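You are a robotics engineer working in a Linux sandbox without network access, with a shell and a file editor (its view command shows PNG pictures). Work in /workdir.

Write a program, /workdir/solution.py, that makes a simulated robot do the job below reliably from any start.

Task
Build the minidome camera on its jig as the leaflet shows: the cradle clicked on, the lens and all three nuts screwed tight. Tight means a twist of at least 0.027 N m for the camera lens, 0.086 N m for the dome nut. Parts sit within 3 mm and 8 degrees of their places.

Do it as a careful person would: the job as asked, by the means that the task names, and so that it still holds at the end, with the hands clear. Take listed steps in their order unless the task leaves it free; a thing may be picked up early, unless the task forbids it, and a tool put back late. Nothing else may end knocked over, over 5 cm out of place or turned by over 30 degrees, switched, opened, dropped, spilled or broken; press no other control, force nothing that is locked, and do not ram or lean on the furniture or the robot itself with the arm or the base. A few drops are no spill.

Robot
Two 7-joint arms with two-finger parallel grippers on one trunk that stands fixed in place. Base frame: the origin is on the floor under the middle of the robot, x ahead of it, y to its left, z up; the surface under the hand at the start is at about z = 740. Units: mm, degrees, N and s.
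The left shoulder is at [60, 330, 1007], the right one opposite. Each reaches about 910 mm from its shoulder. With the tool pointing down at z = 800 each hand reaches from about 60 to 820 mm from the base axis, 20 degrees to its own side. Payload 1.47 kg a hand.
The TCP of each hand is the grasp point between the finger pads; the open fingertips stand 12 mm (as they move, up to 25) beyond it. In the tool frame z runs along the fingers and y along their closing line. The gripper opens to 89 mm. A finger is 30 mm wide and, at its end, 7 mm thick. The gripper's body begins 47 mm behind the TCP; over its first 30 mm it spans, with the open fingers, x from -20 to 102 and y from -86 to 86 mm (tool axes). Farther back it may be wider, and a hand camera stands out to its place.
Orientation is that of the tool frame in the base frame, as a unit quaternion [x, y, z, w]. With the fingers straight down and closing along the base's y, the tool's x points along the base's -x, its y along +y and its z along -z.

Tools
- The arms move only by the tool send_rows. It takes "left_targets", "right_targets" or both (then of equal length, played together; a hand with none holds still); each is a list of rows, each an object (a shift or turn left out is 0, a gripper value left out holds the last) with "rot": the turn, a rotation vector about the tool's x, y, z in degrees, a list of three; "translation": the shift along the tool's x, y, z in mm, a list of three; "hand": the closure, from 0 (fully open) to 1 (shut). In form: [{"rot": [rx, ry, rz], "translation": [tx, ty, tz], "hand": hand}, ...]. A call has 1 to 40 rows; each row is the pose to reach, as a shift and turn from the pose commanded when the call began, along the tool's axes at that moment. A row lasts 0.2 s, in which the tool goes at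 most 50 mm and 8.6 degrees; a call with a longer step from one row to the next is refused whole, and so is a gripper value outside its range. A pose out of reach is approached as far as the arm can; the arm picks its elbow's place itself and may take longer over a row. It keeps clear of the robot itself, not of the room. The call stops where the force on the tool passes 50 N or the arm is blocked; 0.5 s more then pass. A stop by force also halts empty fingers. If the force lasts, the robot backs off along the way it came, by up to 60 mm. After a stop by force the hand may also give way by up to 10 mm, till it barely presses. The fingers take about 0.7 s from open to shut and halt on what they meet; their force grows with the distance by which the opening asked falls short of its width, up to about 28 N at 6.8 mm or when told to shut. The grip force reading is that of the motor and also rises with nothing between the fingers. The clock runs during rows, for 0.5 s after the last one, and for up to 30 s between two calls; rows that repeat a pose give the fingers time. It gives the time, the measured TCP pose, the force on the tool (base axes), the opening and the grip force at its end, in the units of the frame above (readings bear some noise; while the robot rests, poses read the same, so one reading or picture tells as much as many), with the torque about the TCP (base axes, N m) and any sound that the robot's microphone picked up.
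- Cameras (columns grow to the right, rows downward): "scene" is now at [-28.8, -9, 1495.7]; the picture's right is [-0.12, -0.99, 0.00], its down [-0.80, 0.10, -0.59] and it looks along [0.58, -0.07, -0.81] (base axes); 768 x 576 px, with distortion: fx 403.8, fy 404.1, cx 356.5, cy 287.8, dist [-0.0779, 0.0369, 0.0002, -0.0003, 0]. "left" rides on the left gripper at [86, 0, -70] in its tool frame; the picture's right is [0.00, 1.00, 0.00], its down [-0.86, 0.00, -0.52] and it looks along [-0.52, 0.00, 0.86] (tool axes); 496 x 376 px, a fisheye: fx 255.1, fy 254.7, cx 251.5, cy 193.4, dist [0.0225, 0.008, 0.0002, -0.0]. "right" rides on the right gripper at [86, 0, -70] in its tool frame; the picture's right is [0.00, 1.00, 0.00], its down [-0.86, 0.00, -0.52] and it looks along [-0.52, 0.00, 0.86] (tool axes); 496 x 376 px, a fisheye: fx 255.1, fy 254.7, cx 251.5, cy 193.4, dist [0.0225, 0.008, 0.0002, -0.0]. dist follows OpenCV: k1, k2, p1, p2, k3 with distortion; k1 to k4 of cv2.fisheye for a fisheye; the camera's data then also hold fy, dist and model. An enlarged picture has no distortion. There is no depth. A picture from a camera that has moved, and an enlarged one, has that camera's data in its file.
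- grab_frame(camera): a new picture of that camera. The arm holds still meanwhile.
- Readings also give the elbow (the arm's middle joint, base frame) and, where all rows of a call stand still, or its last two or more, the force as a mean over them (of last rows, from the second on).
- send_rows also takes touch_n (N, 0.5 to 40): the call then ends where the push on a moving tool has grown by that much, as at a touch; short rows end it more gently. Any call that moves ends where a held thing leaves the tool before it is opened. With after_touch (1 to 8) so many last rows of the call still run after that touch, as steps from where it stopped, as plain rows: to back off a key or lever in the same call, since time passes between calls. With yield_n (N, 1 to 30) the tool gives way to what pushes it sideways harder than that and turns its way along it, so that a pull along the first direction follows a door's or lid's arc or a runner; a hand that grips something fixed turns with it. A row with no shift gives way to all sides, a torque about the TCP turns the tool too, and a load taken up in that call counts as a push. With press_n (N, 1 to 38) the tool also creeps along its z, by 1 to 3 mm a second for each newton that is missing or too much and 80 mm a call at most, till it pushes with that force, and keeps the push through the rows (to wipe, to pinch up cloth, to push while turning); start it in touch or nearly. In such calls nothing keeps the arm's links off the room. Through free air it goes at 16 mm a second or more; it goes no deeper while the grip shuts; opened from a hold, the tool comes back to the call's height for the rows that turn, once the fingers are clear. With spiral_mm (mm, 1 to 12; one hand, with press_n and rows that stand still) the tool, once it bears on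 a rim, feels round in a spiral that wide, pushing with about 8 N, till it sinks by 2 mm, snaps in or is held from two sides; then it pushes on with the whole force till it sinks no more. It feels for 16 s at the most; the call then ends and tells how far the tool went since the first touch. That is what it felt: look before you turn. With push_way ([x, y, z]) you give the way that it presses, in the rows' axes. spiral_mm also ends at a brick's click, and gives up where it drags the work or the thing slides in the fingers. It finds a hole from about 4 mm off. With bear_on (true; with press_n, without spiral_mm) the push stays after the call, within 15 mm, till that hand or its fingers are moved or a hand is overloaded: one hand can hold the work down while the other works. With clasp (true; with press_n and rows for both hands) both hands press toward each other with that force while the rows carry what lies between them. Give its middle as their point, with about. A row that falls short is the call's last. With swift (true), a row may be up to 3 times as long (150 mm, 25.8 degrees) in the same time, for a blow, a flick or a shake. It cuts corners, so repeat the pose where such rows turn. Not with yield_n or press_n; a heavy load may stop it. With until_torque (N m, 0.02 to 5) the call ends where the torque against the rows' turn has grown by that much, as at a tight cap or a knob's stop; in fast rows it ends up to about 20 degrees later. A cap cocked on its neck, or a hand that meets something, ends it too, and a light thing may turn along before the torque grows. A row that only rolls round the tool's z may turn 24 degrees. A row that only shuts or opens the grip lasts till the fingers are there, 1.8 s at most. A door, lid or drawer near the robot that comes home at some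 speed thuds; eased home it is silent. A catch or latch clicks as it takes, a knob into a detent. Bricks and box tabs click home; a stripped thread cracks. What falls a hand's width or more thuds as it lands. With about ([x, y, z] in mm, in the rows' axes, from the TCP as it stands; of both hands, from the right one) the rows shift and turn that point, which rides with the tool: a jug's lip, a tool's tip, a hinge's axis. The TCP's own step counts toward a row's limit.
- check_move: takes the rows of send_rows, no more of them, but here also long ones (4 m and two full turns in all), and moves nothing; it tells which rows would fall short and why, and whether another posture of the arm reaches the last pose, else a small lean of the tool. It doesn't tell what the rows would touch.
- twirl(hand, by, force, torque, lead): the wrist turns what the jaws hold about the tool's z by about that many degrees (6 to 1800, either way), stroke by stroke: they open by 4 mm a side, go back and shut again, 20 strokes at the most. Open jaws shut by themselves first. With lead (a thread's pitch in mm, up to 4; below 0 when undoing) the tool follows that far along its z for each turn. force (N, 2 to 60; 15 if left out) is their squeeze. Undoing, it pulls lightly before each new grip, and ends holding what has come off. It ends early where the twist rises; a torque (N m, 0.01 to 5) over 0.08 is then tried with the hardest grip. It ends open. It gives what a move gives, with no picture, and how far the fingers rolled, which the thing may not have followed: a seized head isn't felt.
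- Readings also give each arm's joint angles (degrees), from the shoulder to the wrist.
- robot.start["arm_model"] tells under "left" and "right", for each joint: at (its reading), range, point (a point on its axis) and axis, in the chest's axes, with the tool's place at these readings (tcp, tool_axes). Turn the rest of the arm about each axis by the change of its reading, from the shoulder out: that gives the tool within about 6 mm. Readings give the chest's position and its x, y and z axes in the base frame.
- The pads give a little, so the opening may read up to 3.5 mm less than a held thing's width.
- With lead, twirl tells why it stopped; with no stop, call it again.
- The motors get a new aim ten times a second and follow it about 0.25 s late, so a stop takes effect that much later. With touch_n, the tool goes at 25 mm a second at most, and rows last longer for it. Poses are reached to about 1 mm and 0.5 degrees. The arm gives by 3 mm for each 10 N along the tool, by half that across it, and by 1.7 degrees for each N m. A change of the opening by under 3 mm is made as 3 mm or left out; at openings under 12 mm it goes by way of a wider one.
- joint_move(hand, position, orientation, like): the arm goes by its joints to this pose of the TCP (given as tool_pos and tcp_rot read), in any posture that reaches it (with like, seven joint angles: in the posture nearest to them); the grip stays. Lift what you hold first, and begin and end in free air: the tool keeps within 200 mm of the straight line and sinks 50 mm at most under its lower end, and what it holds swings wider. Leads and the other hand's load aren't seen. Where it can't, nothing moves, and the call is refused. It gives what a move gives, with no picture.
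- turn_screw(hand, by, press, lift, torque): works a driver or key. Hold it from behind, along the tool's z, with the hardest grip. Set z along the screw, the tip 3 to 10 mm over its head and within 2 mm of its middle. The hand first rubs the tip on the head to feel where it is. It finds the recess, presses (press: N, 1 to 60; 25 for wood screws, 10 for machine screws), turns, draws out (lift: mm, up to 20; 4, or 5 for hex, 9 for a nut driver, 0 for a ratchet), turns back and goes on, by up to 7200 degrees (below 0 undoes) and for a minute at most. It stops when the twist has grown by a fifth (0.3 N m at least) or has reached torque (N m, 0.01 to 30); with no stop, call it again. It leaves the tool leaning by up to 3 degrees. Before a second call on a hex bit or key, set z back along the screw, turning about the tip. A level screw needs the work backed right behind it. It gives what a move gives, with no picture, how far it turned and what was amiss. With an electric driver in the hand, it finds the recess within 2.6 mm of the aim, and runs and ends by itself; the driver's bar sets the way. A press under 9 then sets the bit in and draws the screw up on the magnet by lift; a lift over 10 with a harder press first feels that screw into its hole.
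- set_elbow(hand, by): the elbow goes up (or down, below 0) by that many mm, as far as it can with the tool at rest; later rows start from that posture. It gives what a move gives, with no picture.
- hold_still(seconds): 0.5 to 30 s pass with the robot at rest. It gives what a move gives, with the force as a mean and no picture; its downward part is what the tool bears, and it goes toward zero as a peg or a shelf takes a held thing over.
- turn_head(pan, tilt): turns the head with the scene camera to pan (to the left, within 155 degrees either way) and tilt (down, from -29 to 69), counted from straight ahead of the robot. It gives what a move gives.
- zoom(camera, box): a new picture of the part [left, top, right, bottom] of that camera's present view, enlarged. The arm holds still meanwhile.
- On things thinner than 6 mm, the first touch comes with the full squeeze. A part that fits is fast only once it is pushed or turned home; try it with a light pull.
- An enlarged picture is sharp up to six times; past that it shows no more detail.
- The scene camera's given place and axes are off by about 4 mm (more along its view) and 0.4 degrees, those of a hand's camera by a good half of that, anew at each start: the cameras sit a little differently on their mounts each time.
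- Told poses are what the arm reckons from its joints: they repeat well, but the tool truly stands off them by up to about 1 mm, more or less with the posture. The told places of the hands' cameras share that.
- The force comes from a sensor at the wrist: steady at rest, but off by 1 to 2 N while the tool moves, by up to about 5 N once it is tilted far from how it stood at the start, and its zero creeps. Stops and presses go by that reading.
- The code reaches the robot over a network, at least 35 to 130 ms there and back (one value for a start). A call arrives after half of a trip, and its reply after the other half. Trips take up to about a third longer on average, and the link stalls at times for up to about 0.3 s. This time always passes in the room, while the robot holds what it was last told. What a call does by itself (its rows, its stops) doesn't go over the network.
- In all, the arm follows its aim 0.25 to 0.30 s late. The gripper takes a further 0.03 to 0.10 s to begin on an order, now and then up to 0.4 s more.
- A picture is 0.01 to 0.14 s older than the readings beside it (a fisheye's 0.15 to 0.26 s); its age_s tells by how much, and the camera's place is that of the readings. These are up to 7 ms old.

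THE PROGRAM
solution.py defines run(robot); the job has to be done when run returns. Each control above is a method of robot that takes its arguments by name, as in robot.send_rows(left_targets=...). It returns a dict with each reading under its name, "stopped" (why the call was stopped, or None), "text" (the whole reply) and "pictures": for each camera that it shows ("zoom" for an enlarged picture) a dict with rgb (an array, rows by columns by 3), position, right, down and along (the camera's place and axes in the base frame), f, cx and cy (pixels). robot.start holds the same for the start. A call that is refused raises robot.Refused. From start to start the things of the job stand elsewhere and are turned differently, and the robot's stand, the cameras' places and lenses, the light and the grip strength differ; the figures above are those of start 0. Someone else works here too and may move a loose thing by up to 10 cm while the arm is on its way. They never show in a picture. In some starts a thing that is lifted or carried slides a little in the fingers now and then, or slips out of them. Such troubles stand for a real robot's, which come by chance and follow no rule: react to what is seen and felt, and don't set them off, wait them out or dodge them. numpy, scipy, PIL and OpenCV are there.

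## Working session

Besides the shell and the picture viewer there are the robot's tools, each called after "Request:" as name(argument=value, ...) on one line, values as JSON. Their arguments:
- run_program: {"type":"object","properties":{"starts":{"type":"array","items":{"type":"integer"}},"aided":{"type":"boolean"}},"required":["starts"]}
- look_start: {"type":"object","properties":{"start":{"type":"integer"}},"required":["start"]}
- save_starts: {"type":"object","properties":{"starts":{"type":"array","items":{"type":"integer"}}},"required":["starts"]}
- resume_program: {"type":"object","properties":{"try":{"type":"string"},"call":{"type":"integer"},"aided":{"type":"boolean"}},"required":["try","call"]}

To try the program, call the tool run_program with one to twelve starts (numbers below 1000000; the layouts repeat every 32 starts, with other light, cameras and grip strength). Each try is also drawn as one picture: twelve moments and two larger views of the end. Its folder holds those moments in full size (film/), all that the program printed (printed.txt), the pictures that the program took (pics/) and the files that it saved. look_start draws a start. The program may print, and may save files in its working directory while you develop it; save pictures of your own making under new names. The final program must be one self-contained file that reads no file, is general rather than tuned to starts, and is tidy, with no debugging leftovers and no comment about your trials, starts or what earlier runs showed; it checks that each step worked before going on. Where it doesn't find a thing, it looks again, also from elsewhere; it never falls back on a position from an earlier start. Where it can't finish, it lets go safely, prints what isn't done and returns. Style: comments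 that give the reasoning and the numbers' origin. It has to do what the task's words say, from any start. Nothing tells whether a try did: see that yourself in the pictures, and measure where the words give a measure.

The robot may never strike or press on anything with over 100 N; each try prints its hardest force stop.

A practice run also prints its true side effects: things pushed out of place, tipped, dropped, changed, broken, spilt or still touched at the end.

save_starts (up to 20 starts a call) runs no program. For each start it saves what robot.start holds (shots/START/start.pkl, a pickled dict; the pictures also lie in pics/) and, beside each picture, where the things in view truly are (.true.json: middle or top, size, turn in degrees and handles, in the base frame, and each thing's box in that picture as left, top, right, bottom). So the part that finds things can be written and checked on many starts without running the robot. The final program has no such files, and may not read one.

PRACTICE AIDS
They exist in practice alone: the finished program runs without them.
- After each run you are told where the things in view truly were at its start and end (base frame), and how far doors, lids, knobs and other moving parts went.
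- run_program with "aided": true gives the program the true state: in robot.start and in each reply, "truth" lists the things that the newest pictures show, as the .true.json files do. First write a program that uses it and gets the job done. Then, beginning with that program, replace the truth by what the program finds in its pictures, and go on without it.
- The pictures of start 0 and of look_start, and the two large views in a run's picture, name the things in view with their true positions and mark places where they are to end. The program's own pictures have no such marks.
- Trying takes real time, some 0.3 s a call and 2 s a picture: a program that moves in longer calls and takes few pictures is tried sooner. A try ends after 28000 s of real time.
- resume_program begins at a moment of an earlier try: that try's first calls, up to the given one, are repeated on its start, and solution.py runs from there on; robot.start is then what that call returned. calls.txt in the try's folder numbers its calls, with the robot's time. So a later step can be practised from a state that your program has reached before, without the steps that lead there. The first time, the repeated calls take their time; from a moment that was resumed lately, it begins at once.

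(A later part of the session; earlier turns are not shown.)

```bash
cd /workdir; cat src/60_drive* src/70_plan* src/78_strokes*
```

```text
# ---------------------------------------------------------------- driving an arm

FULLY_OPEN = 88.8
# The hand camera as it is meant to sit: at (86, 0, -70), pitched by 31.2 degrees toward the fingers.
CAMERA_MOUNT = shift(86, 0, -70) @ turn(y=-31.17) @ turn(z=90)
DOWN = turn(y=180)
TOUCHED = 'as was asked'       # words of the stop that tells of a touch; any other stop is trouble


class Trouble(Exception):
    """Something went wrong that a new look and a new try may mend."""


def closure(opening):
    return {'hand': float(np.clip(1 - opening / FULLY_OPEN, 0, 1))}


def between(start, end, mm=45.0, degrees=8.0):
    """Poses along the straight way; by default a little under the 50 mm and 8.6 degrees that a row may take."""
    step = gap(start, end)
    count = int(max(norm(step[:3]) / mm, norm(step[3:]) / degrees)) + 1
    return [nudged(start, step * k / count) for k in range(1, count + 1)]


class Arm:
    """One arm with its gripper and camera, and its latest readings."""

    def __init__(self, robot, side):
        self.robot, self.side = robot, side
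        chest = shift(*robot.start['chest position'])
        chest[:3, :3] = np.array(robot.start['chest axes']).T
        self.chain = Chain(robot.start['arm_model'][side], chest)
        self.lens = View(robot.start['pictures'][side])
        self.mount = CAMERA_MOUNT
        self.level = 0.0       # how much higher the tool truly is than the arm reckons
        self.parked = False
        self.load = None       # the thing in its fingers
        self.note(robot.start)
        self.aim = self.tool.copy()

    def note(self, reply):
        self.tool = raised(shift(*reply[self.side + '_tool_pos']), self.level)
        self.tool[:3, :3] = Rotation.from_quat(reply[self.side + '_tcp_rot']).as_matrix()
        self.joints = np.array(reply[self.side + '_joint angles'])
        self.force = np.array(reply[self.side + '_force'])
        self.torque = np.array(reply[self.side + '_ft_torque'])
        self.opening = reply[self.side + '_width']
        self.heard = reply.get('heard') or ''
        return reply['stopped']

    def follow(self, poses, opening=None, rest=0, **options):
        """Plays poses as rows, then rests for some rows more. Returns whether it ended at a touch."""
        return self.play([(pose, opening) for pose in [*poses, *[poses[-1]] * rest]], **options)

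    def play(self, steps, **options):
        """Plays pairs of pose and opening (None: as it is) as rows.

        Rows count from the pose last commanded, which is kept as aim. The arm lands within some tenths of a
        millimetre of it, differently each time, so correcting by the readings would only add to the scatter.
        The robot takes rows to a tenth of a millimetre and degree; unrounded, aim would drift away from it.
        """
        while steps:
            rows = []
            for pose, opening in steps[:40]:
                step = inverse(self.aim) @ pose
                if norm(rotvec(step)) > 170:      # near a half turn a rotation vector flips over
                    break
                rows.append({'translation': step[:3, 3].round(1).tolist(), 'rot': rotvec(step).round(1).tolist(),
                             **({} if opening is None else closure(opening))})
            stopped = self.note(self.robot.send_rows(**{self.side + '_targets': rows}, **options))
            last, steps = self.aim @ shift(*rows[-1]['translation']) @ turn(*rows[-1]['rot']), steps[len(rows):]
            touched = TOUCHED in (stopped or '')
            if touched:     # then the aim stays on its line, as far along as the tool got
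                last = min(between(self.aim, last, mm=0.2), key=lambda pose: norm(gap(pose, self.tool)[:3]))
            elif stopped or 'press_n' in options:
                last = self.tool
            self.settle(last)
            if touched:
                return True
            if stopped:
                raise Trouble(stopped)
        return False

    def settle(self, aim):
        """Takes note of the new aim, unless the arm has stayed short of it by more than its load explains."""
        self.aim = aim if norm(gap(aim, self.tool)) < 4 + 1.5 * norm(self.force) else self.tool.copy()

    def go(self, pose, opening=None, rest=1, mm=45.0, **options):
        return self.follow(between(self.aim, pose, mm), opening, rest, **options)

    def grip(self, *openings):
        self.play([(self.aim, opening) for opening in openings])

    def holds(self):
        """Whether the load is still between the fingers, whose pads give by up to 3.5 mm."""
        return self.load is not None and -3.5 < self.opening - self.load.kind.width < 1.5

    def feel(self, pose, force=4.0, mm=1.5):
        """Goes on slowly to the pose or until the way is barred; a mere graze or a quirk of the sensor isn't that."""
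        for _ in range(5):
            before = self.tool
            if not self.go(pose, mm=mm, touch_n=force) or norm(gap(before, self.tool)[:3]) < 0.7:
                break

    def posture(self, pose):
        """The plainest posture at a pose."""
        for joints in self.chain.postures(pose):
            return joints
        raise Trouble(f'the {self.side} arm does not reach {pose[:3, 3].round()}')

    def jump(self, joints):
        pose = self.chain.pose(joints)
        stopped = self.note(self.robot.joint_move(
            hand=self.side, position=pose[:3, 3].tolist(), like=joints.tolist(),
            orientation=Rotation.from_matrix(pose[:3, :3]).as_quat().tolist()))
        self.settle(raised(pose, self.level))
        if stopped:
            raise Trouble(stopped)

    def look(self, point, radius):
        """An enlarged picture of a ball. The camera's told place is rounded, so it is reckoned from the tool."""
        window = self.lens.window(point, radius, self.tool @ self.mount)
        view = View(self.robot.zoom(camera=self.side, box=window)['pictures']['zoom'])
        self.tool[:3, :3] = view.pose[:3, :3] @ self.mount[:3, :3].T
        view.pose = self.tool @ self.mount
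        return view

    def calibrate(self):
        """Finds where the camera truly sits (some mm off its place) from how it sees the open fingers."""
        self.grip(FULLY_OPEN)
        view = self.look(carry(self.tool, [0, 0, -3]), 62)
        view.pose, view.silhouettes, view.grain = np.eye(4), True, 3 * view.grain
        tool = inverse(CAMERA_MOUNT)
        tool, support = locate(view, fingers(FULLY_OPEN), [shift(z=z) @ tool for z in np.arange(-12, 13, 1.5)], 11,
                               [2, 2, 2, 0, 0, 1], moved(knuckles(FULLY_OPEN), tool), keep=6)
        if support > 0.6:
            self.mount = inverse(tool)
        return support > 0.6

    def hand_solids(self):
        return moved(fingers(self.opening) + knuckles(self.opening), self.tool)


# ---------------------------------------------------------------- keeping clear

LINK_MARGIN, HAND_MARGIN, FINGER_MARGIN = 15.0, 8.0, 2.0       # mm; the link balls are true to about 5 mm
VIA_SCATTER = np.array([1, 1, 1, 0.7, 0.2, 0.5, 0])      # it is the shoulder and the elbow that dodge


def placed(balls, pose):
    return np.c_[carry(pose, balls[:, :3]), balls[:, 3]]


class Space:
    """What a moving arm has to keep clear of: the side wall, the bench top, fixtures and shapes.

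    Fixtures come as (height, map of the distance to their footprint). lenience is taken off all margins.
    """

    def __init__(self, wall, solids, fixtures=(), lenience=0.0):
        self.wall, self.fixtures, self.lenience = wall, fixtures, lenience
        self.back = np.array([solid.back for solid in solids])
        self.rounding = np.array([0.0 if solid.square else solid.profile[:, 0].max() for solid in solids])
        self.low, self.high = np.array([solid.low for solid in solids]), np.array([solid.high for solid in solids])

    def room(self, balls, table=True):
        """The free distance round each ball."""
        local = np.einsum('nij,mj->mni', self.back[:, :3, :3], balls[:, :3]) + self.back[:, :3, 3]
        beside = np.maximum(np.abs(local[..., :2]) - self.high[:, :2] + self.rounding[:, None], 0)
        beside = np.maximum(np.hypot(beside[..., 0], beside[..., 1]) - self.rounding, 0)
        beyond = np.maximum(np.maximum(self.low[:, 2] - local[..., 2], local[..., 2] - self.high[:, 2]), 0)
        free = [np.hypot(beside, beyond).min(axis=1), balls[:, 1] - self.wall]
        if table:
            free.append(balls[:, 2] - TABLE)
        cells = balls[:, :2] - MAP_CORNER
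        mapped = np.clip(cells, 0, np.array(MAP_SIZE) - 1).astype(int)
        for height, distance in self.fixtures:
            beside = distance[mapped[:, 0], mapped[:, 1]] + np.maximum(-cells[:, 0], 0)
            free.append(np.hypot(beside, np.maximum(balls[:, 2] - TABLE - height, 0)))
        return np.min(free, axis=0) - balls[:, 3] + self.lenience

    def body_slack(self, chain, joints):
        """How much nearer the links and the gripper's body could come to anything."""
        links, hand = chain.link_balls(joints), placed(HAND_BALLS, chain.pose(joints))
        room = self.room(np.vstack([links, hand]))
        return min(room[:len(links)].min() - LINK_MARGIN, room[len(links):].min() - HAND_MARGIN)

    def finger_slack(self, tool, opening):
        return self.room(placed(finger_balls(opening), tool), table=False).min() - FINGER_MARGIN

    def slack(self, chain, joints, opening):
        """The same for the whole arm in free travel, where the fingers too keep well away."""
        fingertips = self.room(placed(finger_balls(opening), chain.pose(joints))).min() - LINK_MARGIN
        return min(self.body_slack(chain, joints), fingertips)

    def postures(self, chain, tool, opening):
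        """The best few postures at a pose in free air: roomy ones, with the elbow little swung."""
        free = [joints for joints in chain.postures(tool) if self.slack(chain, joints, opening) >= 0]
        return sorted(free, key=lambda joints: abs(joints[2]) / 3 - min(self.body_slack(chain, joints), 25))[:4]

    def allows(self, chain, joints, poses):
        """Whether rows can lead the arm from this posture through the poses."""
        for pose in [*between(chain.pose(joints), poses[0]), *poses[1:]]:
            joints = chain.solve(joints, pose)
            if not chain.sound(joints) or self.body_slack(chain, joints) < 0:
                return False
        return True

    def route(self, chain, start, end, opening):
        """Postures to pass on a joint move from start to end: none if the straight way is free, else one.

        An arm that is already too near something may stay that near, but not come nearer.
        """
        floor = min(0.0, self.slack(chain, start, opening), self.slack(chain, end, opening)) - 0.3

        def free(first, second):
            count = int(np.abs((second - first) / [3, 3, 3, 3, 6, 6, 10]).max()) + 3
            return all(self.slack(chain, first + (second - first) * share, opening) > floor
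                       for share in np.r_[0.02, np.arange(1, count) / count])

        if free(start, end):
            return [end]
        chance = np.random.default_rng(0)
        for scatter in np.linspace(8, 35, 300):
            via = start + (end - start) * chance.uniform(0.1, 0.9) + scatter * chance.normal(size=7) * VIA_SCATTER
            if chain.sound(via) and self.slack(chain, via, opening) > 8 and free(start, via) and free(via, end):
                return [via, end]
        return None


# ---------------------------------------------------------------- ways to take, carry and turn a part

SPARE = 7.0          # mm that each open finger stands off a part it is to take
AJAR = 6.0           # mm that the fingers open between two strokes at a thread
BACK_OFF = 100.0     # from this far back along the fingers the camera has its first look
HOVER = 14.0         # mm between a held part and what takes it, for the camera to see both
FIRST_TURN = 25.0    # degrees that a threaded part is started by, before the hand lets go of it

Plan = namedtuple('Plan', 'arm joints hold goal hover lenience')
Stance = namedtuple('Stance', 'arm joints hold swing')


def gape(kind):
    return min(kind.width + 2 * SPARE, FULLY_OPEN)


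def pinch(width, tip, way, tilt, across=0.0):
    """The tool's pose with the fingertips at the height tip. A tilt is about the closing line, so the pads stay flat.

    The pad's lower corner has a radius of 4.3 mm and lies 11.7 mm off the middle; the more the hand tilts,
    the more that corner does the holding.
    """
    corner = 11.7 * np.clip(tilt / 25, -1, 1)
    height = tip + 4.3 + (11.7 - abs(corner)) * abs(np.sin(np.radians(tilt)))
    return upright((0, 0, height), way) @ DOWN @ turn(y=tilt) @ shift(corner, across, 4.3 - tip_depth(width))


def grasps(kind, tilt):
    """The tool's poses, in the part's frame, in which the fingers can hold it."""
    return [shift(kind.aside) @ pinch(kind.width, kind.tip, way, tilt, across)
            for way in kind.ways for across in kind.across]


def makeshifts(kind, tilt):
    """More such poses, good enough to get a part out of a tight spot: higher up, or with an end of the pads."""
    if kind in (BASE, SEAL):
        return grasps(kind, tilt)
    return [shift(*polar(end, way)) @ pinch(kind.width, kind.tip + 1.7, way, tilt)
            for end in ((0,) if tilt else (0, 8, -8)) for way in (SIDES if kind is BOARD else kind.ways)]


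def footings(thing):
    """Level frames under the middle of a toppled part, with x toward its top, or along a side if it is upside down."""
    kind, pose = thing.kind, thing.pose
    foot = [*thing.middle()[:2], carry(pose, kind.points)[:, 2].min()]
    if lean_of(pose) < 150:
        return [upright(foot, bearing((0, 0), pose[:2, 2]))]
    return [upright(foot, yaw_of(pose @ DOWN) + way) for way in kind.ways]


def righting(thing):
    """The tool's pose over a footing from which it can roll a toppled part upright.

    The hand leans 15 degrees toward the part's top and later swings to 55 the other way, where its body is 1 cm off
    the bench; the part falls the last 20 degrees by itself. For either corner of the pads to clear the bench in its
    turn, they take it only 3 mm deep and 5 mm off their middle, and no lower than 8 mm.
    """
    height = max(thing.middle()[2] - carry(thing.pose, thing.kind.points)[:, 2].min(), 8)
    return shift(z=height) @ turn(y=15) @ turn(z=180) @ DOWN @ shift(5, 0, 3 - tip_depth(thing.kind.width))


def carrying(space, thing, hold, end):
    """Poses of a held part on its way to end: straight up, across as low as is safe, and straight down.

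    Carried low, a part that slips has little way to fall; at 25 mm it still clears any small part on the bench.
    """
    kind = thing.kind
    rim = [(*polar(kind.radius - 6, angle), 6, 6) for angle in range(0, 360, 30)]
    hand = placed(np.vstack([finger_balls(kind.width), HAND_BALLS]), hold)
    balls = np.vstack([(0, 0, 6, 6), (0, 0, kind.height - 2, 6), rim, hand])

    def at(pose, height):
        return raised(pose, height - pose[2, 3])

    def safe(pose):
        return next((height for height in TABLE + np.arange(25, 125, 8)
                     if space.room(placed(balls, at(pose, height))).min() > 12), TABLE + 125)

    stations = [thing.pose, *between(thing.pose, end, mm=36)]
    legs = [max(safe(pose) for pose in [first, *between(first, second, mm=12)])
            for first, second in zip(stations, stations[1:])]
    heights = np.maximum([thing.pose[2, 3] + 20, *legs], [*legs, end[2, 3]])
    way = between(thing.pose, at(thing.pose, heights[0]), mm=25)
    for station, height in zip(stations[1:], heights[1:]):
        way += between(way[-1], at(station, height), mm=48, degrees=8.3)
    return way + between(way[-1], end, mm=25)


def errand(space, thing, hold, goal, hover):
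    """The tool's poses from where it takes a part to where it lets go of it."""
    way = [thing.pose, *carrying(space, thing, hold, raised(goal, hover)), goal]
    if thing.kind.thread:
        way.append(goal @ turn(z=-FIRST_TURN))
    return [pose @ hold for pose in way]


def best_plan(arm, space, thing, holds, goals, hover, whim, suits=lambda tool: True):
    """Tries holds, the roomiest first, with the goals that need the least turning. Returns a Plan or None.

    Of equally roomy holds, it prefers those that bring the wrist's last joint near the angle whim.
    """
    chain, ranked = arm.chain, []
    for hold in holds:
        tool = thing.pose @ hold
        slack = space.finger_slack(tool, gape(thing.kind))
        if slack >= 0 and chain.may_reach(tool):
            ranked.append((abs(chain.roll(tool) - whim) / 60 - min(slack, 8), len(ranked), hold))
    for _, _, hold in sorted(ranked):
        near = [goal for goal in goals if suits(goal @ hold) and chain.may_reach(goal @ hold)]
        near.sort(key=lambda goal: abs(chain.roll(goal @ hold) - chain.roll(thing.pose @ hold))
                  + abs(chain.roll(goal @ hold) - whim) + norm(goal[:3, 3] - thing.pose[:3, 3]))
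        postures = space.postures(chain, thing.pose @ hold @ shift(z=-BACK_OFF), FULLY_OPEN) if near else []
        for goal in near[:9] if postures else []:
            way = errand(space, thing, hold, goal, hover)
            for joints in postures:
                if space.allows(chain, joints, way):
                    return Plan(arm, joints, hold, goal, hover, space.lenience)
    return None


def best_stance(arm, space, pose, holds, opening, swing, whim):
    """A posture above a built-in part, from which the hand can come down on it and turn by swing either way."""
    chain = arm.chain
    for hold in sorted(holds, key=lambda hold: abs(chain.roll(pose @ hold) - whim)):
        way = [pose @ turn(z=swing * share) @ hold for share in (0, 0.33, 0.67, 1, 0.5, 0, -0.33, -0.67, -1)]
        if chain.may_reach(way[0]) and all(space.finger_slack(tool, opening) >= 0 for tool in way):
            for height in (70, 45):
                for joints in space.postures(chain, raised(way[0], height), opening):
                    if space.allows(chain, joints, way):
                        return Stance(arm, joints, hold, swing)
    return None


# ---------------------------------------------------------------- screwing

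class Strokes:
    """Screws a part down stroke by stroke. The hand turns about the part's own axis, so it may well be tilted.

    Angles count clockwise from the stance. The fingers stay at the height for the part at home, and sink by half
    a millimetre in each stroke: that follows the pitch and presses lightly enough to start the thread.
    """

    LEAST_STEP = 4.0       # degrees; the pads and the wrist wind up by about that much

    def __init__(self, stance, thing, home):
        self.arm, self.hold, self.swing = stance.arm, stance.hold, stance.swing
        self.kind, self.home = thing.kind, home
        self.ajar = thing.kind.width + AJAR
        self.angle = 0.0

    def tool(self, angle):
        return raised(self.home, -0.25 * (1 + angle / self.swing)) @ turn(z=-angle) @ self.hold

    def arc(self, end, opening, step=8.2):
        """Steps on to an angle, and one more for the arm to catch up."""
        angles = np.linspace(self.angle, end, int(abs(end - self.angle) / step) + 2)[1:]
        self.angle = end
        return [(self.tool(angle), opening) for angle in [*angles, end]]

    def run_down(self, angle):
        """Turns blindly by up to an angle, in swift rows."""
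        steps = []
        for _ in range(int(angle / (2 * self.swing))):
            for end, during, after in ((-self.swing, self.ajar, 0), (self.swing, 0, self.ajar)):
                steps += [*self.arc(end, during, step=25.1), (self.tool(end), after)]
        self.arm.play(steps, swift=True)

    def twist(self):
        """The torque about the part's axis that works against the hand, in N m."""
        arm = self.arm
        return arm.torque[2] + np.cross(arm.tool[:3, 3] - self.home[:3, 3], arm.force)[2] / 1000

    def tighten(self):
        """Turns on until the part is tight, and returns how far that was.

        The twist is read at rest, between steps too short to overshoot. The sensor's zero shifts with the hand's
        pose, so what counts in the end is how much the reading drops when the fingers open.
        """
        arm, thread = self.arm, self.kind.thread
        turned, firmest = 0.0, 0.0
        while turned < thread.free + 720:
            arm.play(self.arc(-self.swing, self.ajar, step=25.1), swift=True)
            zero, step = self.twist(), self.LEAST_STEP
            arm.grip(0)
            while step > 0 and self.angle < self.swing:
                arm.play(self.arc(min(self.angle + max(step, self.LEAST_STEP), self.swing), 0))
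                step = (thread.torque - (self.twist() - zero)) / thread.stiffness
            turned += self.angle + self.swing
            loaded = self.twist()
            arm.grip(self.ajar)
            firmest = max(firmest, loaded - self.twist())
            # A weak grip slips a little short of the aim, which leaves that much to spare.
            if firmest > thread.torque * (0.9 if turned < 720 else 0.75):
                return turned
        raise Trouble(f'the {self.kind.name} does not get tight')
```

```bash
cd /workdir; cat src/40_view* src/45_survey*; cat dev/tap.py dev/build.py
```

```text
# ---------------------------------------------------------------- pictures and model fitting

def camera_pose(picture):
    pose = np.eye(4)
    pose[:3] = np.column_stack([picture[key] for key in ('right', 'down', 'along', 'position')])
    pose[:3, :3] = Rotation.from_matrix(pose[:3, :3]).as_matrix()
    return pose


class View:
    """One picture with the camera that took it."""

    def __init__(self, picture):
        self.rgb = picture['rgb']
        self.pose = camera_pose(picture)
        self.focus = np.array([picture['f'], picture.get('fy', picture['f'])])
        self.centre = np.array([picture['cx'], picture['cy']])
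        self.model, self.dist = picture.get('model'), picture.get('dist')
        self.size = np.array(self.rgb.shape[1::-1])
        self.smooth = cv2.GaussianBlur(self.rgb.astype(np.float32), (0, 0), 0.9)
        # Most of any picture is plain surface, so its median slope is the slope that grain alone gives.
        self.grain = float(np.median(np.linalg.norm(self.smooth[2:] - self.smooth[:-2], axis=2))) / 2
        self.silhouettes = False       # set where only the outline of black, convex shapes is to be used

    @property
    def eye(self):
        return self.pose[:3, 3]

    def project(self, points, pose=None):
        local = carry(inverse(self.pose if pose is None else pose), np.atleast_2d(points))
        flat = local[:, :2] / np.maximum(local[:, 2:], 1e-3)
        if self.model == 'fisheye':
            off = np.hypot(*local[:, :2].T)[:, None] + 1e-9
            angle = np.arctan2(off, local[:, 2:])
            flat = local[:, :2] / off * angle * np.polyval([*self.dist[::-1], 1], angle ** 2)
        elif self.model:
            flat *= np.polyval([self.dist[4], self.dist[1], self.dist[0], 1], (flat ** 2).sum(axis=1))[:, None]
        return flat * self.focus + self.centre

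    def shows(self, pixels, margin=0):
        return np.all((pixels >= margin) & (pixels <= self.size - 1 - margin), axis=1)

    def window(self, point, radius, pose=None):
        """The box of pixels round a ball, moved to lie within the picture."""
        pose = self.pose if pose is None else pose
        half = np.clip(radius / norm(point - pose[:3, 3]) * self.focus[0], self.size[1] / 12, self.size[1] / 2 - 1)
        middle = np.clip(self.project(point, pose)[0], half, self.size - 1 - half)
        return [int(round(edge)) for edge in (*middle - half, *middle + half)]

    def scale(self, point):
        """Pixels per mm at a point."""
        return self.focus[0] / carry(inverse(self.pose), point)[2]

    def sample(self, pixels):
        """Colours at a rows x columns x 2 array of pixel positions."""
        pixels = pixels.astype(np.float32)
        return cv2.remap(self.smooth, pixels[..., 0], pixels[..., 1], cv2.INTER_LINEAR,
                         borderMode=cv2.BORDER_REPLICATE)


class Trace:
    """The visible edges of a shape in one view, each with the image edge that lies next to it."""

    def __init__(self, view, solids, pose, blockers=(), pixels_apart=5.0):
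        self.view = view
        back = inverse(pose)
        spacing = pixels_apart / view.scale(pose[:3, 3])
        self.points, self.directions = visible_edges(solids, carry(back, view.eye), spacing, moved(blockers, back))
        shown = view.shows(view.project(carry(pose, self.points)), 4)
        self.points, self.directions = self.points[shown], self.directions[shown]
        self.lay(pose)
        if view.silhouettes:
            mask = np.zeros(view.size[::-1], np.uint8)
            for solid in moved(solids, pose) + list(blockers):
                cv2.fillConvexPoly(mask, cv2.convexHull(np.round(view.project(outline([solid]))).astype(np.int32)), 1)
            sides = [np.round(self.pixels + side * self.across).astype(int) for side in (-2, 2)]
            outer = ~np.all([mask[side[:, 1], side[:, 0]] for side in sides], axis=0)
            self.points, self.directions = self.points[outer], self.directions[outer]
            self.lay(pose)

    def lay(self, pose):
        self.pixels = self.view.project(carry(pose, self.points))
        along = self.view.project(carry(pose, self.points + 0.1 * self.directions)) - self.pixels
        self.along = along / (np.linalg.norm(along, axis=1, keepdims=True) + 1e-9)
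        self.across = self.along[:, ::-1] * [1, -1]

    def match(self, pose, reach):
        """Looks across each edge for a step in colour, preferring clear steps that lie near."""
        self.lay(pose)
        if not len(self.points):
            self.offset, self.weight, self.found = np.zeros(0), np.zeros(0), self.pixels
            return
        half = int(np.ceil(reach)) + 2
        offsets = np.arange(-half, half + 1)
        grid = self.pixels[:, None] + offsets[:, None] * self.across[:, None]
        strip = sum(self.view.sample(grid + side * self.along[:, None]) for side in (-1.5, 0.0, 1.5)) / 3
        slope = np.linalg.norm(strip[:, 2:] - strip[:, :-2], axis=2) / 2
        left, middle, right = slope[:, :-2], slope[:, 1:-1], slope[:, 2:]
        peak = (middle > left) & (middle >= right) & (middle > 2.5 * self.view.grain)
        where = offsets[2:-2] + 0.5 * (right - left) / np.maximum(2 * middle - left - right, 1e-6) * peak
        clear = middle / (middle + 6 * self.view.grain) * peak
        best = np.arange(len(where)), np.argmax(clear * np.exp(-(where / reach) ** 2), axis=1)
        self.offset, self.weight = where[best], clear[best]
        self.found = self.pixels + self.offset[:, None] * self.across

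    def misses(self, pose, camera=None):
        """Distances in pixels from the matched image edges to the shape's edges at another pose."""
        return ((self.view.project(carry(pose, self.points), camera) - self.found) * self.across).sum(axis=1)

    def support(self):
        """The share of the edges that lie on an image edge."""
        return float(np.mean((self.weight > 0) & (np.abs(self.offset) < 1.2))) if len(self.points) else 0.0


def adjust(traces, misses, spread, reach):
    """One robust Gauss-Newton step for misses(step), held to zero by the prior spread of each unknown."""
    spread = np.array(spread, float)
    free = np.nonzero(spread)[0]
    miss = misses(np.zeros(len(spread)))
    slopes = np.column_stack([(misses(0.01 * np.eye(len(spread))[k]) - miss) / 0.01 for k in free])
    clear = np.concatenate([trace.weight for trace in traces])
    step = np.zeros(len(free))
    for _ in range(4):
        weight = clear / (1 + ((miss + slopes @ step) / (0.35 * reach)) ** 2) ** 2
        information = slopes.T @ (slopes * weight[:, None]) + np.diag(spread[free] ** -2.0)
        step = -np.linalg.solve(information, slopes.T @ (weight * miss))
    whole = np.zeros(len(spread))
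    whole[free] = step
    return whole


def fit(view, solids, pose, spread, blockers=(), reaches=(5, 3, 2, 1.5)):
    """Draws a shape onto the image's edges. Returns its pose and the share of edges that agree."""
    for reach in reaches:
        trace = Trace(view, solids, pose, blockers)
        if len(trace.points) < 12:
            return pose, 0.0
        for _ in range(3):
            trace.match(pose, reach)
            pose = nudged(pose, adjust([trace], lambda step: trace.misses(nudged(pose, step)), spread, reach))
    trace.match(pose, reaches[-1])
    return pose, trace.support()


def search(view, solids, poses, distance, blockers=(), keep=1):
    """Slides each pose level by up to distance, scoring the slopes across its edges. Returns the best few."""
    place = poses[0][:3, 3]
    shrink = min(1.0, 2.5 / view.scale(place))      # 2.5 px a mm is fine enough to start a fit from
    per_mm = (view.project(place + np.eye(3)[:2]) - view.project(place)).T * shrink
    half = int(distance * np.linalg.norm(per_mm, 2)) + 1
    traces = [Trace(view, solids, pose, blockers, pixels_apart=4 / shrink) for pose in poses]
    spots = [np.round((trace.pixels + 0.5) * shrink - 0.5).astype(int) for trace in traces]
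    if not len(np.vstack(spots)):
        return []
    small = cv2.resize(view.smooth, None, fx=shrink, fy=shrink, interpolation=cv2.INTER_AREA)
    low, high = np.vstack(spots).min(axis=0), np.vstack(spots).max(axis=0) + 2 * half + 1
    small = cv2.copyMakeBorder(small, *[half] * 4, cv2.BORDER_REPLICATE)[low[1]:high[1], low[0]:high[0]]
    slope_x, slope_y = cv2.Sobel(small, -1, 1, 0) / 8, cv2.Sobel(small, -1, 0, 1) / 8
    layers = []
    for cosine, sine in polar(1, np.arange(12) * 15.0).T.astype(np.float32):
        across = np.linalg.norm(cosine * slope_x + sine * slope_y, axis=2)
        along = np.linalg.norm(cosine * slope_y - sine * slope_x, axis=2)
        lined_up = np.maximum(across - 1.5 * along, 0)
        layers.append(cv2.GaussianBlur(lined_up / (lined_up + 10 * view.grain), (0, 0), 1.0))
    moves = np.stack(np.meshgrid(*[np.arange(-half, half + 1)] * 2), axis=-1) @ np.linalg.inv(per_mm).T
    allowed = np.linalg.norm(moves, axis=2) <= distance
    found = []
    for pose, trace, pixels in zip(poses, traces, spots):
        bins = np.round(np.degrees(np.arctan2(trace.across[:, 1], trace.across[:, 0])) / 15).astype(int) % 12
        score = np.zeros(allowed.shape, np.float32)
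        for (column, row), k in zip(pixels - low, bins):
            score += layers[k][row:row + 2 * half + 1, column:column + 2 * half + 1]
        peaks = (score == cv2.dilate(score, np.ones((5, 5)))) & allowed
        for k in np.argsort(-score[peaks])[:keep]:
            found.append((-score[peaks][k] / max(len(bins), 12), len(found), shift(*moves[peaks][k]) @ pose))
    return [pose for _, _, pose in sorted(found)[:keep]]


def locate(view, solids, poses, distance, spread, blockers=(), keep=3):
    """Search, then fit. Returns the best pose and the share of its edges that agree with the picture."""
    fits = [fit(view, solids, pose, spread, blockers) for pose in search(view, solids, poses, distance, blockers, keep)]
    return max(fits, key=lambda found: found[1], default=(poses[0], 0.0))


def slid(view, pose, point, rise):
    """The pose slid along the line of sight to a point, until it is higher by rise."""
    along = point - view.eye
    return shift(*(along * rise / along[2])) @ pose


def sight(view, solids, pose, distance, blockers, turns=None):
    """Locates a shape that should stand level at the height of pose; turns are the yaws to try, unless it's round.

    A camera is surest of direction and least sure of distance. So the distance is left free in the fit, and the
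    shape is then slid along the line of sight back to its known height. Returns that pose, the pose as it was
    fitted, and the share of its edges that agree.
    """
    found, support = locate(view, solids, [pose @ turn(z=yaw) for yaw in turns or (0,)], distance,
                            [3, 3, 2, 0, 0, 3 if turns else 0], blockers)
    if not support:
        return pose, pose, 0.0
    seen = carry(found, Trace(view, solids, found, blockers).points).mean(axis=0)
    return slid(view, found, seen, pose[2, 3] - found[2, 3]), found, support


# ---------------------------------------------------------------- the bench from above

TABLE = 740.0
MAP_CORNER, MAP_SIZE = np.array([270.0, -660.0]), (740, 1200)      # all that the arms can reach, 1 mm a cell
# Colours as logarithms of (brightness, red over green, blue over green), each relative to the wood around,
# which takes out the light and the camera's cast.
COLOURS = {'wood': [(0.1, 0, 0), (-0.3, 0, 0), (-0.6, 0, 0), (0.25, -0.1, 0.02)],
           'pale': [(0.2, -0.15, 0.2), (-0.2, -0.14, 0.22)], 'slate': [(-0.7, -0.19, 0.35)],
           'black': [(-1.5, -0.1, 0.2), (-1.1, -0.08, 0.17)], 'blue': [(-0.7, -0.7, 0.95)],
           'green': [(-0.5, -0.9, -0.2)], 'red': [(-1.2, 0.65, 0.25), (-0.6, 0.5, 0.2)],
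           'brass': [(-0.7, 0.2, -1.0)], 'brown': [(-0.5, 0.19, -0.06), (-1.1, 0.22, -0.05)]}
# What each part shows from above: the colours that join into its patch, and that patch's usual area in mm2.
PATCHES = {BASE: (('pale',), 6500), COVER: (('pale',), 4600), SEAL: (('blue',), 1400), BOARD: (('green',), 1100),
           INFRARED: (('red',), 1100), NUT: (('brass',), 340), CRADLE: (('slate', 'black'), 1200),
           BLOCK: (('pale', 'slate', 'black', 'blue'), 600), HOOD: (('slate', 'black'), 580),
           LENS: (('slate', 'black', 'blue'), 330)}
LEVEL = [3, 3, 0, 0, 0, 3]       # spread for fitting a thing that stands level at a known height


def disc(radius):
    return cv2.getStructuringElement(cv2.MORPH_ELLIPSE, (2 * radius + 1,) * 2)


class Survey:
    """Pictures laid side by side on the bench top (rows along x, columns along y) and sorted by colour."""

    def __init__(self, views):
        self.views = views
        cells = np.indices(MAP_SIZE).reshape(2, -1).T + MAP_CORNER
        points = np.c_[cells, np.full(len(cells), TABLE + 6)]
        self.rgb, inset = np.zeros((*MAP_SIZE, 3), np.float32), np.zeros(MAP_SIZE)
        for view in views:
            pixels = view.project(points).reshape(*MAP_SIZE, 2)
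            within = np.minimum(pixels, view.size - 1 - pixels).min(axis=2)
            self.rgb[within > inset] = view.sample(pixels)[within > inset]
            inset = np.maximum(inset, within)
        self.rgb[inset == 0] = np.median(self.rgb[inset > 0], axis=0)
        logs = np.log(self.rgb + 4)
        colour = np.dstack([logs[..., 1], logs[..., 0] - logs[..., 1], logs[..., 2] - logs[..., 1]])
        # Wood is what most of the bench shows: first take it from the whole, then from 6 cm around each cell.
        self.classes = self._sorted(colour - np.median(colour[inset > 0], axis=0))
        wood = self.mask('wood').astype(np.float32)[..., None] + 1e-3
        near = ndimage.gaussian_filter(np.dstack([colour * wood, wood])[::10, ::10], (6, 6, 0))
        self.classes = self._sorted(colour - cv2.resize(near[..., :3] / near[..., 3:], MAP_SIZE[::-1]))

    @staticmethod
    def _sorted(colour):
        weight = np.float32([0.3, 1, 0.8])       # brightness varies most, with the slope of a face and with shade
        return np.argmin([np.min([(((colour - np.float32(one)) * weight) ** 2).sum(axis=2) for one in some], axis=0)
                          for some in COLOURS.values()], axis=0)

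    def mask(self, *names):
        return np.isin(self.classes, [list(COLOURS).index(name) for name in names]).astype(np.uint8)

    def patches(self, names, area):
        """Middles of the patches of these colours with about that area; fringes under 3 mm wide are dropped."""
        mask = cv2.morphologyEx(self.mask(*names), cv2.MORPH_OPEN, disc(1))
        _, _, stats, middles = cv2.connectedComponentsWithStats(cv2.morphologyEx(mask, cv2.MORPH_CLOSE, disc(2)))
        return [middle[::-1] + MAP_CORNER for middle, size in zip(middles[1:], stats[1:, cv2.CC_STAT_AREA])
                if 0.45 < size / area < 1.9]

    def view_of(self, point):
        return max(self.views, key=lambda view: np.minimum(view.project(point), view.size - view.project(point)).min())
< truncated lines 269-309 >
...poses, 4 + kind.radius / 3, LEVEL))
        return sorted(found, key=lambda one: -one[1])


def cell(place):
    """The map's row and column under a place."""
    return tuple(np.clip(place[:2] - MAP_CORNER, 0, np.array(MAP_SIZE) - 1).astype(int))


def wider_than(mask, width, gaps):
    """The parts of a mask that are at least this wide, once its gaps of up to twice that size are closed."""
    closed = ndimage.distance_transform_edt(ndimage.distance_transform_edt(~mask) <= gaps) > gaps
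    core = ndimage.distance_transform_edt(ndimage.binary_fill_holes(closed)) > width / 2
    return ndimage.distance_transform_edt(~core) <= width / 2 + 2 if core.any() else core


# ---- development taps (not part of the final program)
import pickle, time, traceback, os, io
np.set_printoptions(precision=2, suppress=True, linewidth=200)
class Tap:
    def __init__(self, robot, first=0):
        self.real, self.start, self.Refused, self.n, self.last, self.truth, self.t = robot, robot.start, robot.Refused, first, None, None, 0
    def __getattr__(self, name):
        def call(**k):
            o = getattr(self.real, name)(**k); self.n += 1; self.t = o.get('t', self.t)
            if name in ('zoom', 'grab_frame'):
                self.truth = o.get('truth'); return o
            h = k.get('hand') or ('left' if 'left_targets' in k else 'right')
            rows = k.get(h + '_targets'); extra = {a: b for a, b in k.items() if not a.endswith('targets') and a not in ('hand', 'position', 'orientation', 'like')}
            what = '%d rows%s' % (len(rows), ' hand %.2f' % rows[-1]['hand'] if 'hand' in rows[-1] else '') if rows else name
            dq = ' dq %.0f' % np.abs(np.array(o[h + '_joint angles']) - k['like']).max() if 'like' in k else ''
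            print('  %3d %5.0fs %s %s %s%s -> %s F%s Tz%.3f w%.1f/%.0f %s' % (self.n, o['t'], h[0], what, extra or '', dq, o[h + '_tool_pos'], o[h + '_force'], o[h + '_ft_torque'][2], o[h + '_width'], o[h + '_finger_force'], (o['stopped'] or '').replace('the force on the tool changed by as much as was asked; the commanded pose now lies on the row\'s line, as far along as the tool got', 'TOUCH')[:150]), *['%s=%s' % (a, b) for a, b in o.items() if a.replace(h + '_', '') not in KNOWN and not a.startswith(('left_', 'right_', 'left j', 'right j', 'stopped'))])
            self.last = o
            return o
        return call
KNOWN = 'stopped,text,t,tool_pos,tcp_rot,force,ft_torque,width,finger_force,joint angles,elbow,chest position,chest axes,head pan, tilt,pictures,truth'.split(',') + ['head pan, tilt']
NAMES = {id(k.solids): k.name.split()[-1] if k is not INFRARED else 'ir' for k in ORDER}; NAMES[id(JIG)] = 'jig'; NAMES[id(CLOSED)] = 'closed'
SHOTS, TAP, KEEP, STOP, T0, _depth, _seen = {}, [], False, 99, time.time(), [0], []
def _record(view, solids, before, pose, blockers, **more):
    name = NAMES.get(id(solids), 'hood'); n = TAP[0].n
    im = SHOTS.setdefault(n, np.ascontiguousarray((255 * (view.rgb[::-1, ::-1, ::-1] / 255.) ** .7).astype(np.uint8)))
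    for old in [k for k in SHOTS if k < n]: del SHOTS[old]
    t = Trace(view, solids, pose, blockers, 7); t.match(pose, 1.5)
    for p, w, o in zip(t.pixels, t.weight, t.offset):
        cv2.circle(im, tuple(np.round((view.size - 1 - p) * 16).astype(int)), 16, (0, 255, 0) if w > 0 and abs(o) < 1.2 else (0, 0, 255), -1, cv2.LINE_AA, 4)
    cv2.putText(im, str(n), (4, 24), 0, .8, (255, 0, 255), 2); cv2.imwrite('o%03d.jpg' % n, im)
    if KEEP: pickle.dump(dict(rgb=view.rgb, pose=view.pose, focus=view.focus, centre=view.centre, name=name, at=pose, before=before, blockers=[(s.profile, s.at, s.core, s.square) for s in blockers], **more), open('v%03d_%s.pkl' % (n, name), 'wb'))
_sight, _locate, _fit = sight, locate, fit
def sight(view, solids, pose, distance, blockers, *a, **k):
    _depth[0] += 1; out = _sight(view, solids, pose, distance, blockers, *a, **k); _depth[0] -= 1
    if _depth[0]: _seen.append(('L', out[1], out[2], solids)); return out
    _record(view, solids, pose, out[1], blockers)
    print('      sight %d %s %s moved %s rise %.2f sup %.2f' % (TAP[0].n, NAMES.get(id(solids)), out[0][:3, 3], gap(pose, out[0])[[0, 1, 5]], out[1][2, 3] - pose[2, 3], out[2])); return out
def locate(view, solids, *a, **k):
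    _depth[0] += 1; out = _locate(view, solids, *a, **k); _depth[0] -= 1
    if not _depth[0] and view.silhouettes: print('      calibrate %.2f %s' % (out[1], gap(inverse(CAMERA_MOUNT), out[0])))
    return out
def fit(view, solids, pose, spread, *a, **k):
    out = _fit(view, solids, pose, spread, *a, **k)
    if _depth[0] == 1: _seen.append(('F', *out))
    return out
_hunt = hunt
def hunt(*a):
    _depth[0] += 1; out = _hunt(*a); _depth[0] -= 1; _seen.append(('S', *out)); return out
_observe = Thing.observe
def observe(self, view, distance, blockers, rests=()):
    before, state, c0 = self.pose.copy(), dict(level=self.level, bias=self.bias, held=self.held, rests=rests, distance=distance), time.process_time(); _seen.clear()
    _depth[0] += 1; ok = _observe(self, view, distance, blockers, rests); _depth[0] -= 1
    _depth[0] += 2; _record(view, max(_seen, key=lambda s: s[2] if s[0] == 'L' else -1)[3], before, slid(view, self.pose, self.middle(), self.bias) if ok else max(_seen, key=lambda s: s[2])[1], blockers, **state); _depth[0] -= 2
    print('      see %d %s %s %s%s %s moved %s | %s | %.1fs' % (TAP[0].n, NAMES[id(self.kind.solids)], 'held' if self.held is not None else 'loose' if len(rests) else 'set', 'ok' if ok else 'MISSING', '' if self.level else ' ASKEW %.1f' % lean_of(self.pose), self.pose[:3, 3], gap(before, self.pose)[[0, 1, 2, 5]],
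          ' '.join('%s %.2f z%+.1f' % (w, s, p[2, 3] - before[2, 3]) + (' l%.1f' % lean_of(inverse(before) @ p) if w != 'L' else '') for w, p, s, *_ in _seen), time.process_time() - c0))
    return ok
Thing.observe = observe
KINDS = {k.name: k for k in ORDER}
class _P(pickle.Pickler):
    def persistent_id(self, o): return o.name if isinstance(o, Kind) else None
class _U(pickle.Unpickler):
    def persistent_load(self, name): return KINDS[name]
def save_state(job, name):
    b = job.bench; d = dict(n=TAP[0].n, jig=b.jig, wall=b.wall, loose=[vars(t) for t in b.loose], built=[vars(t) for t in b.built], corr=job.correction, pan=job.pan, arms=[(a.mount, a.level, a.parked) for a in job.arms])
    if name.startswith('0'): d.update(settled=b.settled, fixtures=[(h, m.astype(np.float16)) for h, m in b.fixtures], start={k: v for k, v in TAP[0].start.items() if k != 'truth'})
    _P(open('state_%s.pkl' % name, 'wb')).dump(d)
def read_state(folder, name):
    import glob
    d = _U(open(glob.glob('/workdir/runs/%s/state_0*.pkl' % folder.split('+')[0])[0], 'rb')).load(); d.update(_U(open('/workdir/runs/%s/state_%s.pkl' % (folder.split('+')[-1], name), 'rb')).load())
    return d
def fill_state(job, d):
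    def thing(v): t = Thing(v['kind'], v['pose']); vars(t).update(v); return t
    b = job.bench; b.jig, b.wall, b.fixtures, b.survey = d['jig'], d['wall'], [(h, m.astype(float)) for h, m in d['fixtures']], True
    b.settled = d.get('settled'); b.loose, b.built, job.correction, job.pan, job.stale = [thing(v) for v in d['loose']], [thing(v) for v in d['built']], d['corr'], d['pan'], True
    for a, m in zip(job.arms, d['arms']): a.mount, a.level, a.parked = m
def load_state(robot, folder, name):
    d = read_state(folder, name); tap = Tap(robot, d['n']); now = robot.start; tap.start = d['start']; TAP[:] = [tap]; job = Job(tap); fill_state(job, d)
    o = now if 'right_tool_pos' in now else tap.hold_still(seconds=0.5)
    for a in job.arms: a.note(o); a.aim = a.tool.copy()
    return job
class Enough(Exception): pass
_persist = Job.persist
def persist(self, step, *details):
    b = self.bench
    if step.__name__ == 'mount':
        if len(b.built) >= STOP: save_state(self, '%d_stop' % len(b.built)); raise Enough
        save_state(self, '%d_%s' % (len(b.built), NAMES[id(details[0].solids)]))
    print('==', step.__name__, *[NAMES[id(getattr(d, 'kind', d).solids)] if isinstance(d, (Thing, Kind)) else getattr(d, 'side', d) for d in details], 'after call', TAP[0].n, 't %.0f real %.0f' % (TAP[0].t, time.time() - T0))
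    out = _persist(self, step, *details)
    if step.__name__ == 'screw': print('   TURNED %.0f' % out)
    if step.__name__ == 'feel_bench': print('   level %.2f' % details[0].level)
    return out
Job.persist = persist
_stock = Bench.take_stock
def take_stock(self, views):
    _stock(self, views); print('   stock', ' '.join('%s%s(%.0f,%.0f)' % (NAMES[id(t.kind.solids)], '' if t.sure else '?', *t.pose[:2, 3]) for t in self.loose), 'MISSING' * (len(self.loose) + len(self.built) < 12), 'wall %.0f' % self.wall)
    im = (self.survey.rgb * .8).astype(np.uint8)
    for (h, m), c in zip(self.fixtures, ((0, 255, 0), (255, 255, 0), (255, 0, 0))): im[(m == 0) ^ ndimage.binary_erosion(m == 0, iterations=2)] = c
    cv2.imwrite('map%03d.jpg' % TAP[0].n, im[::-1, ::-1, ::-1])
Bench.take_stock = take_stock
_lower = Job.lower
def lower(self, arm, goal, height):
    h = _lower(self, arm, goal, height); print('      lowered to %.1f' % h); return h
Job.lower = lower
_twist = Strokes.twist
def twist(self):
    t = _twist(self); print('        twist %.3f at %.0f' % (t, self.angle)); return t
Strokes.twist = twist
_best_plan, _best_stance = best_plan, best_stance
def best_plan(arm, space, thing, *a, **k):
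    t0 = time.process_time(); p = _best_plan(arm, space, thing, *a, **k)
    if p: print('   plan', arm.side, 'tilt %.0f' % lean_of(p.hold @ DOWN), '%.1fs' % (time.process_time() - t0), 'yaw', round(yaw_of(thing.pose @ p.hold @ DOWN)), '->', round(yaw_of(p.goal @ p.hold @ DOWN)), 'goal', p.goal[:3, 3], p.joints.round(), 'lenient' * bool(p.lenience))
    return p
def best_stance(arm, space, pose, *a, **k):
    p = _best_stance(arm, space, pose, *a, **k)
    if p: print('   stance', arm.side, 'tilt %.0f' % lean_of(p.hold @ DOWN), 'swing', p.swing, 'yaw', round(yaw_of(pose @ p.hold @ DOWN)), p.joints.round())
    return p
_run = run
def run(robot):
    global T0
    T0 = time.time(); TAP.append(Tap(robot))
    try: _run(TAP[0])
    except Enough: pass
    except Exception: print('CRASH', traceback.format_exc()[-900:])
    print('END t %.0f real %.0f' % (TAP[0].t, time.time() - T0))
import sys, glob, os
os.chdir(os.path.dirname(os.path.abspath(__file__)) + '/..')
text = ''.join(open(f).read() for f in sorted(glob.glob('src/[0-9]*.py'))).rstrip('\n') + '\n'
for f in sys.argv[1:]: text += '\n\n' + open(f).read()
compile(text, 'solution.py', 'exec')
open('solution.py', 'w').write(text); print(text.count('\n'), 'lines')
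```

```bash
cd /workdir; echo "KEEP = True" > /tmp/tailall.py; python3 dev/build.py dev/tap.py /tmp/tailall.py; cat dev/t_observe.py; cat dev/lib.py | head -60; nproc
```

```text
2114 lines
"""t_observe.py pattern [held|set|loose] -> replays Thing.observe on recorded views"""
__file__='/workdir/dev/lib.py'
exec(open('/workdir/dev/lib.py').read())
import sys
K={(k.name.split()[-1] if k is not INFRARED else 'ir'):k for k in ORDER}
for g in sorted(glob.glob('/workdir/runs/%s.pkl'%sys.argv[1])):
    v,d,bl=load_view(g)
    if 'rests' not in d: continue
    what='held' if d['held'] is not None else 'loose' if len(d['rests']) else 'set'
    if what not in sys.argv[2]: continue
    t=Thing(K[d['name']],d['before'].copy(),level=d['level']); t.bias,t.held=d['bias'],d['held']
    c=time.process_time(); ok=t.observe(v,float(sys.argv[3]) if len(sys.argv)>3 and sys.argv[3][0]!='-' else d['distance'],bl,(740,752) if '-r' in sys.argv and len(d['rests']) else d['rests']); c=time.process_time()-c
    at=slid(v,t.pose,t.middle(),t.bias); tr=Trace(v,t.kind.solids,at,bl); tr.match(at,1.5)
    old=Trace(v,t.kind.solids,d['at'],bl); old.match(d['at'],1.5)
    if not t.level or not ok or lean_of(inverse(d['before'])@d['at'])>0.01 or '-a' in sys.argv:
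        print(g[14:-4].ljust(26),what,'ok ' if ok else 'MISS','level' if t.level else 'ASKEW %4.1f'%lean_of(inverse(d['before'])@t.pose),gap(d['before'],t.pose)[:3],'sup %.2f (was %.2f, lean %.1f)'%(tr.support(),old.support(),lean_of(inverse(d['before'])@d['at'])),'%.1fs'%c)
import glob, pickle, os, time, json
from scipy.optimize import least_squares
_here = os.path.dirname(os.path.abspath(__file__))
for _f in sorted(glob.glob(_here + '/../src/[0-9]*.py')): exec(compile(open(_f).read(), _f, 'exec'))
np.set_printoptions(precision=2, suppress=True, linewidth=170)
def draw(view, items, k=1):
    im = cv2.resize(view.rgb[:, :, ::-1], None, fx=k, fy=k, interpolation=cv2.INTER_CUBIC)
    for solids, pose, blockers in items:
        t = Trace(view, solids, pose, blockers)
        if not len(t.points): continue
        t.match(pose, 1.5)
        for p, w, o in zip(t.pixels, t.weight, t.offset):
            cv2.circle(im, tuple(np.round(((p + .5) * k - .5) * 16).astype(int)), 14, (0, 255, 0) if w > 0 and abs(o) < 1.2 else (0, 0, 255), -1, cv2.LINE_AA, 4)
    return im
def mosaic(ims, cols, out):
    H = max(i.shape[0] for i in ims); W = max(i.shape[1] for i in ims)
    M = np.zeros((H * ((len(ims) + cols - 1) // cols), W * cols, 3), np.uint8)
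    for k, im in enumerate(ims): M[k // cols * H:k // cols * H + im.shape[0], k % cols * W:k % cols * W + im.shape[1]] = im
    cv2.imwrite(out, M)
def load_view(path):
    d = pickle.load(open(path, 'rb'))
    v = View(dict(rgb=d['rgb'], right=d['pose'][:3, 0], down=d['pose'][:3, 1], along=d['pose'][:3, 2], position=d['pose'][:3, 3], f=d['focus'][0], fy=d['focus'][1], cx=d['centre'][0], cy=d['centre'][1]))
    return v, d, [Solid(*b) for b in d['blockers']]
SHAPES = {(k.name.split()[-1] if k is not INFRARED else 'ir'): k.solids for k in ORDER}; SHAPES['jig'] = JIG
2
```

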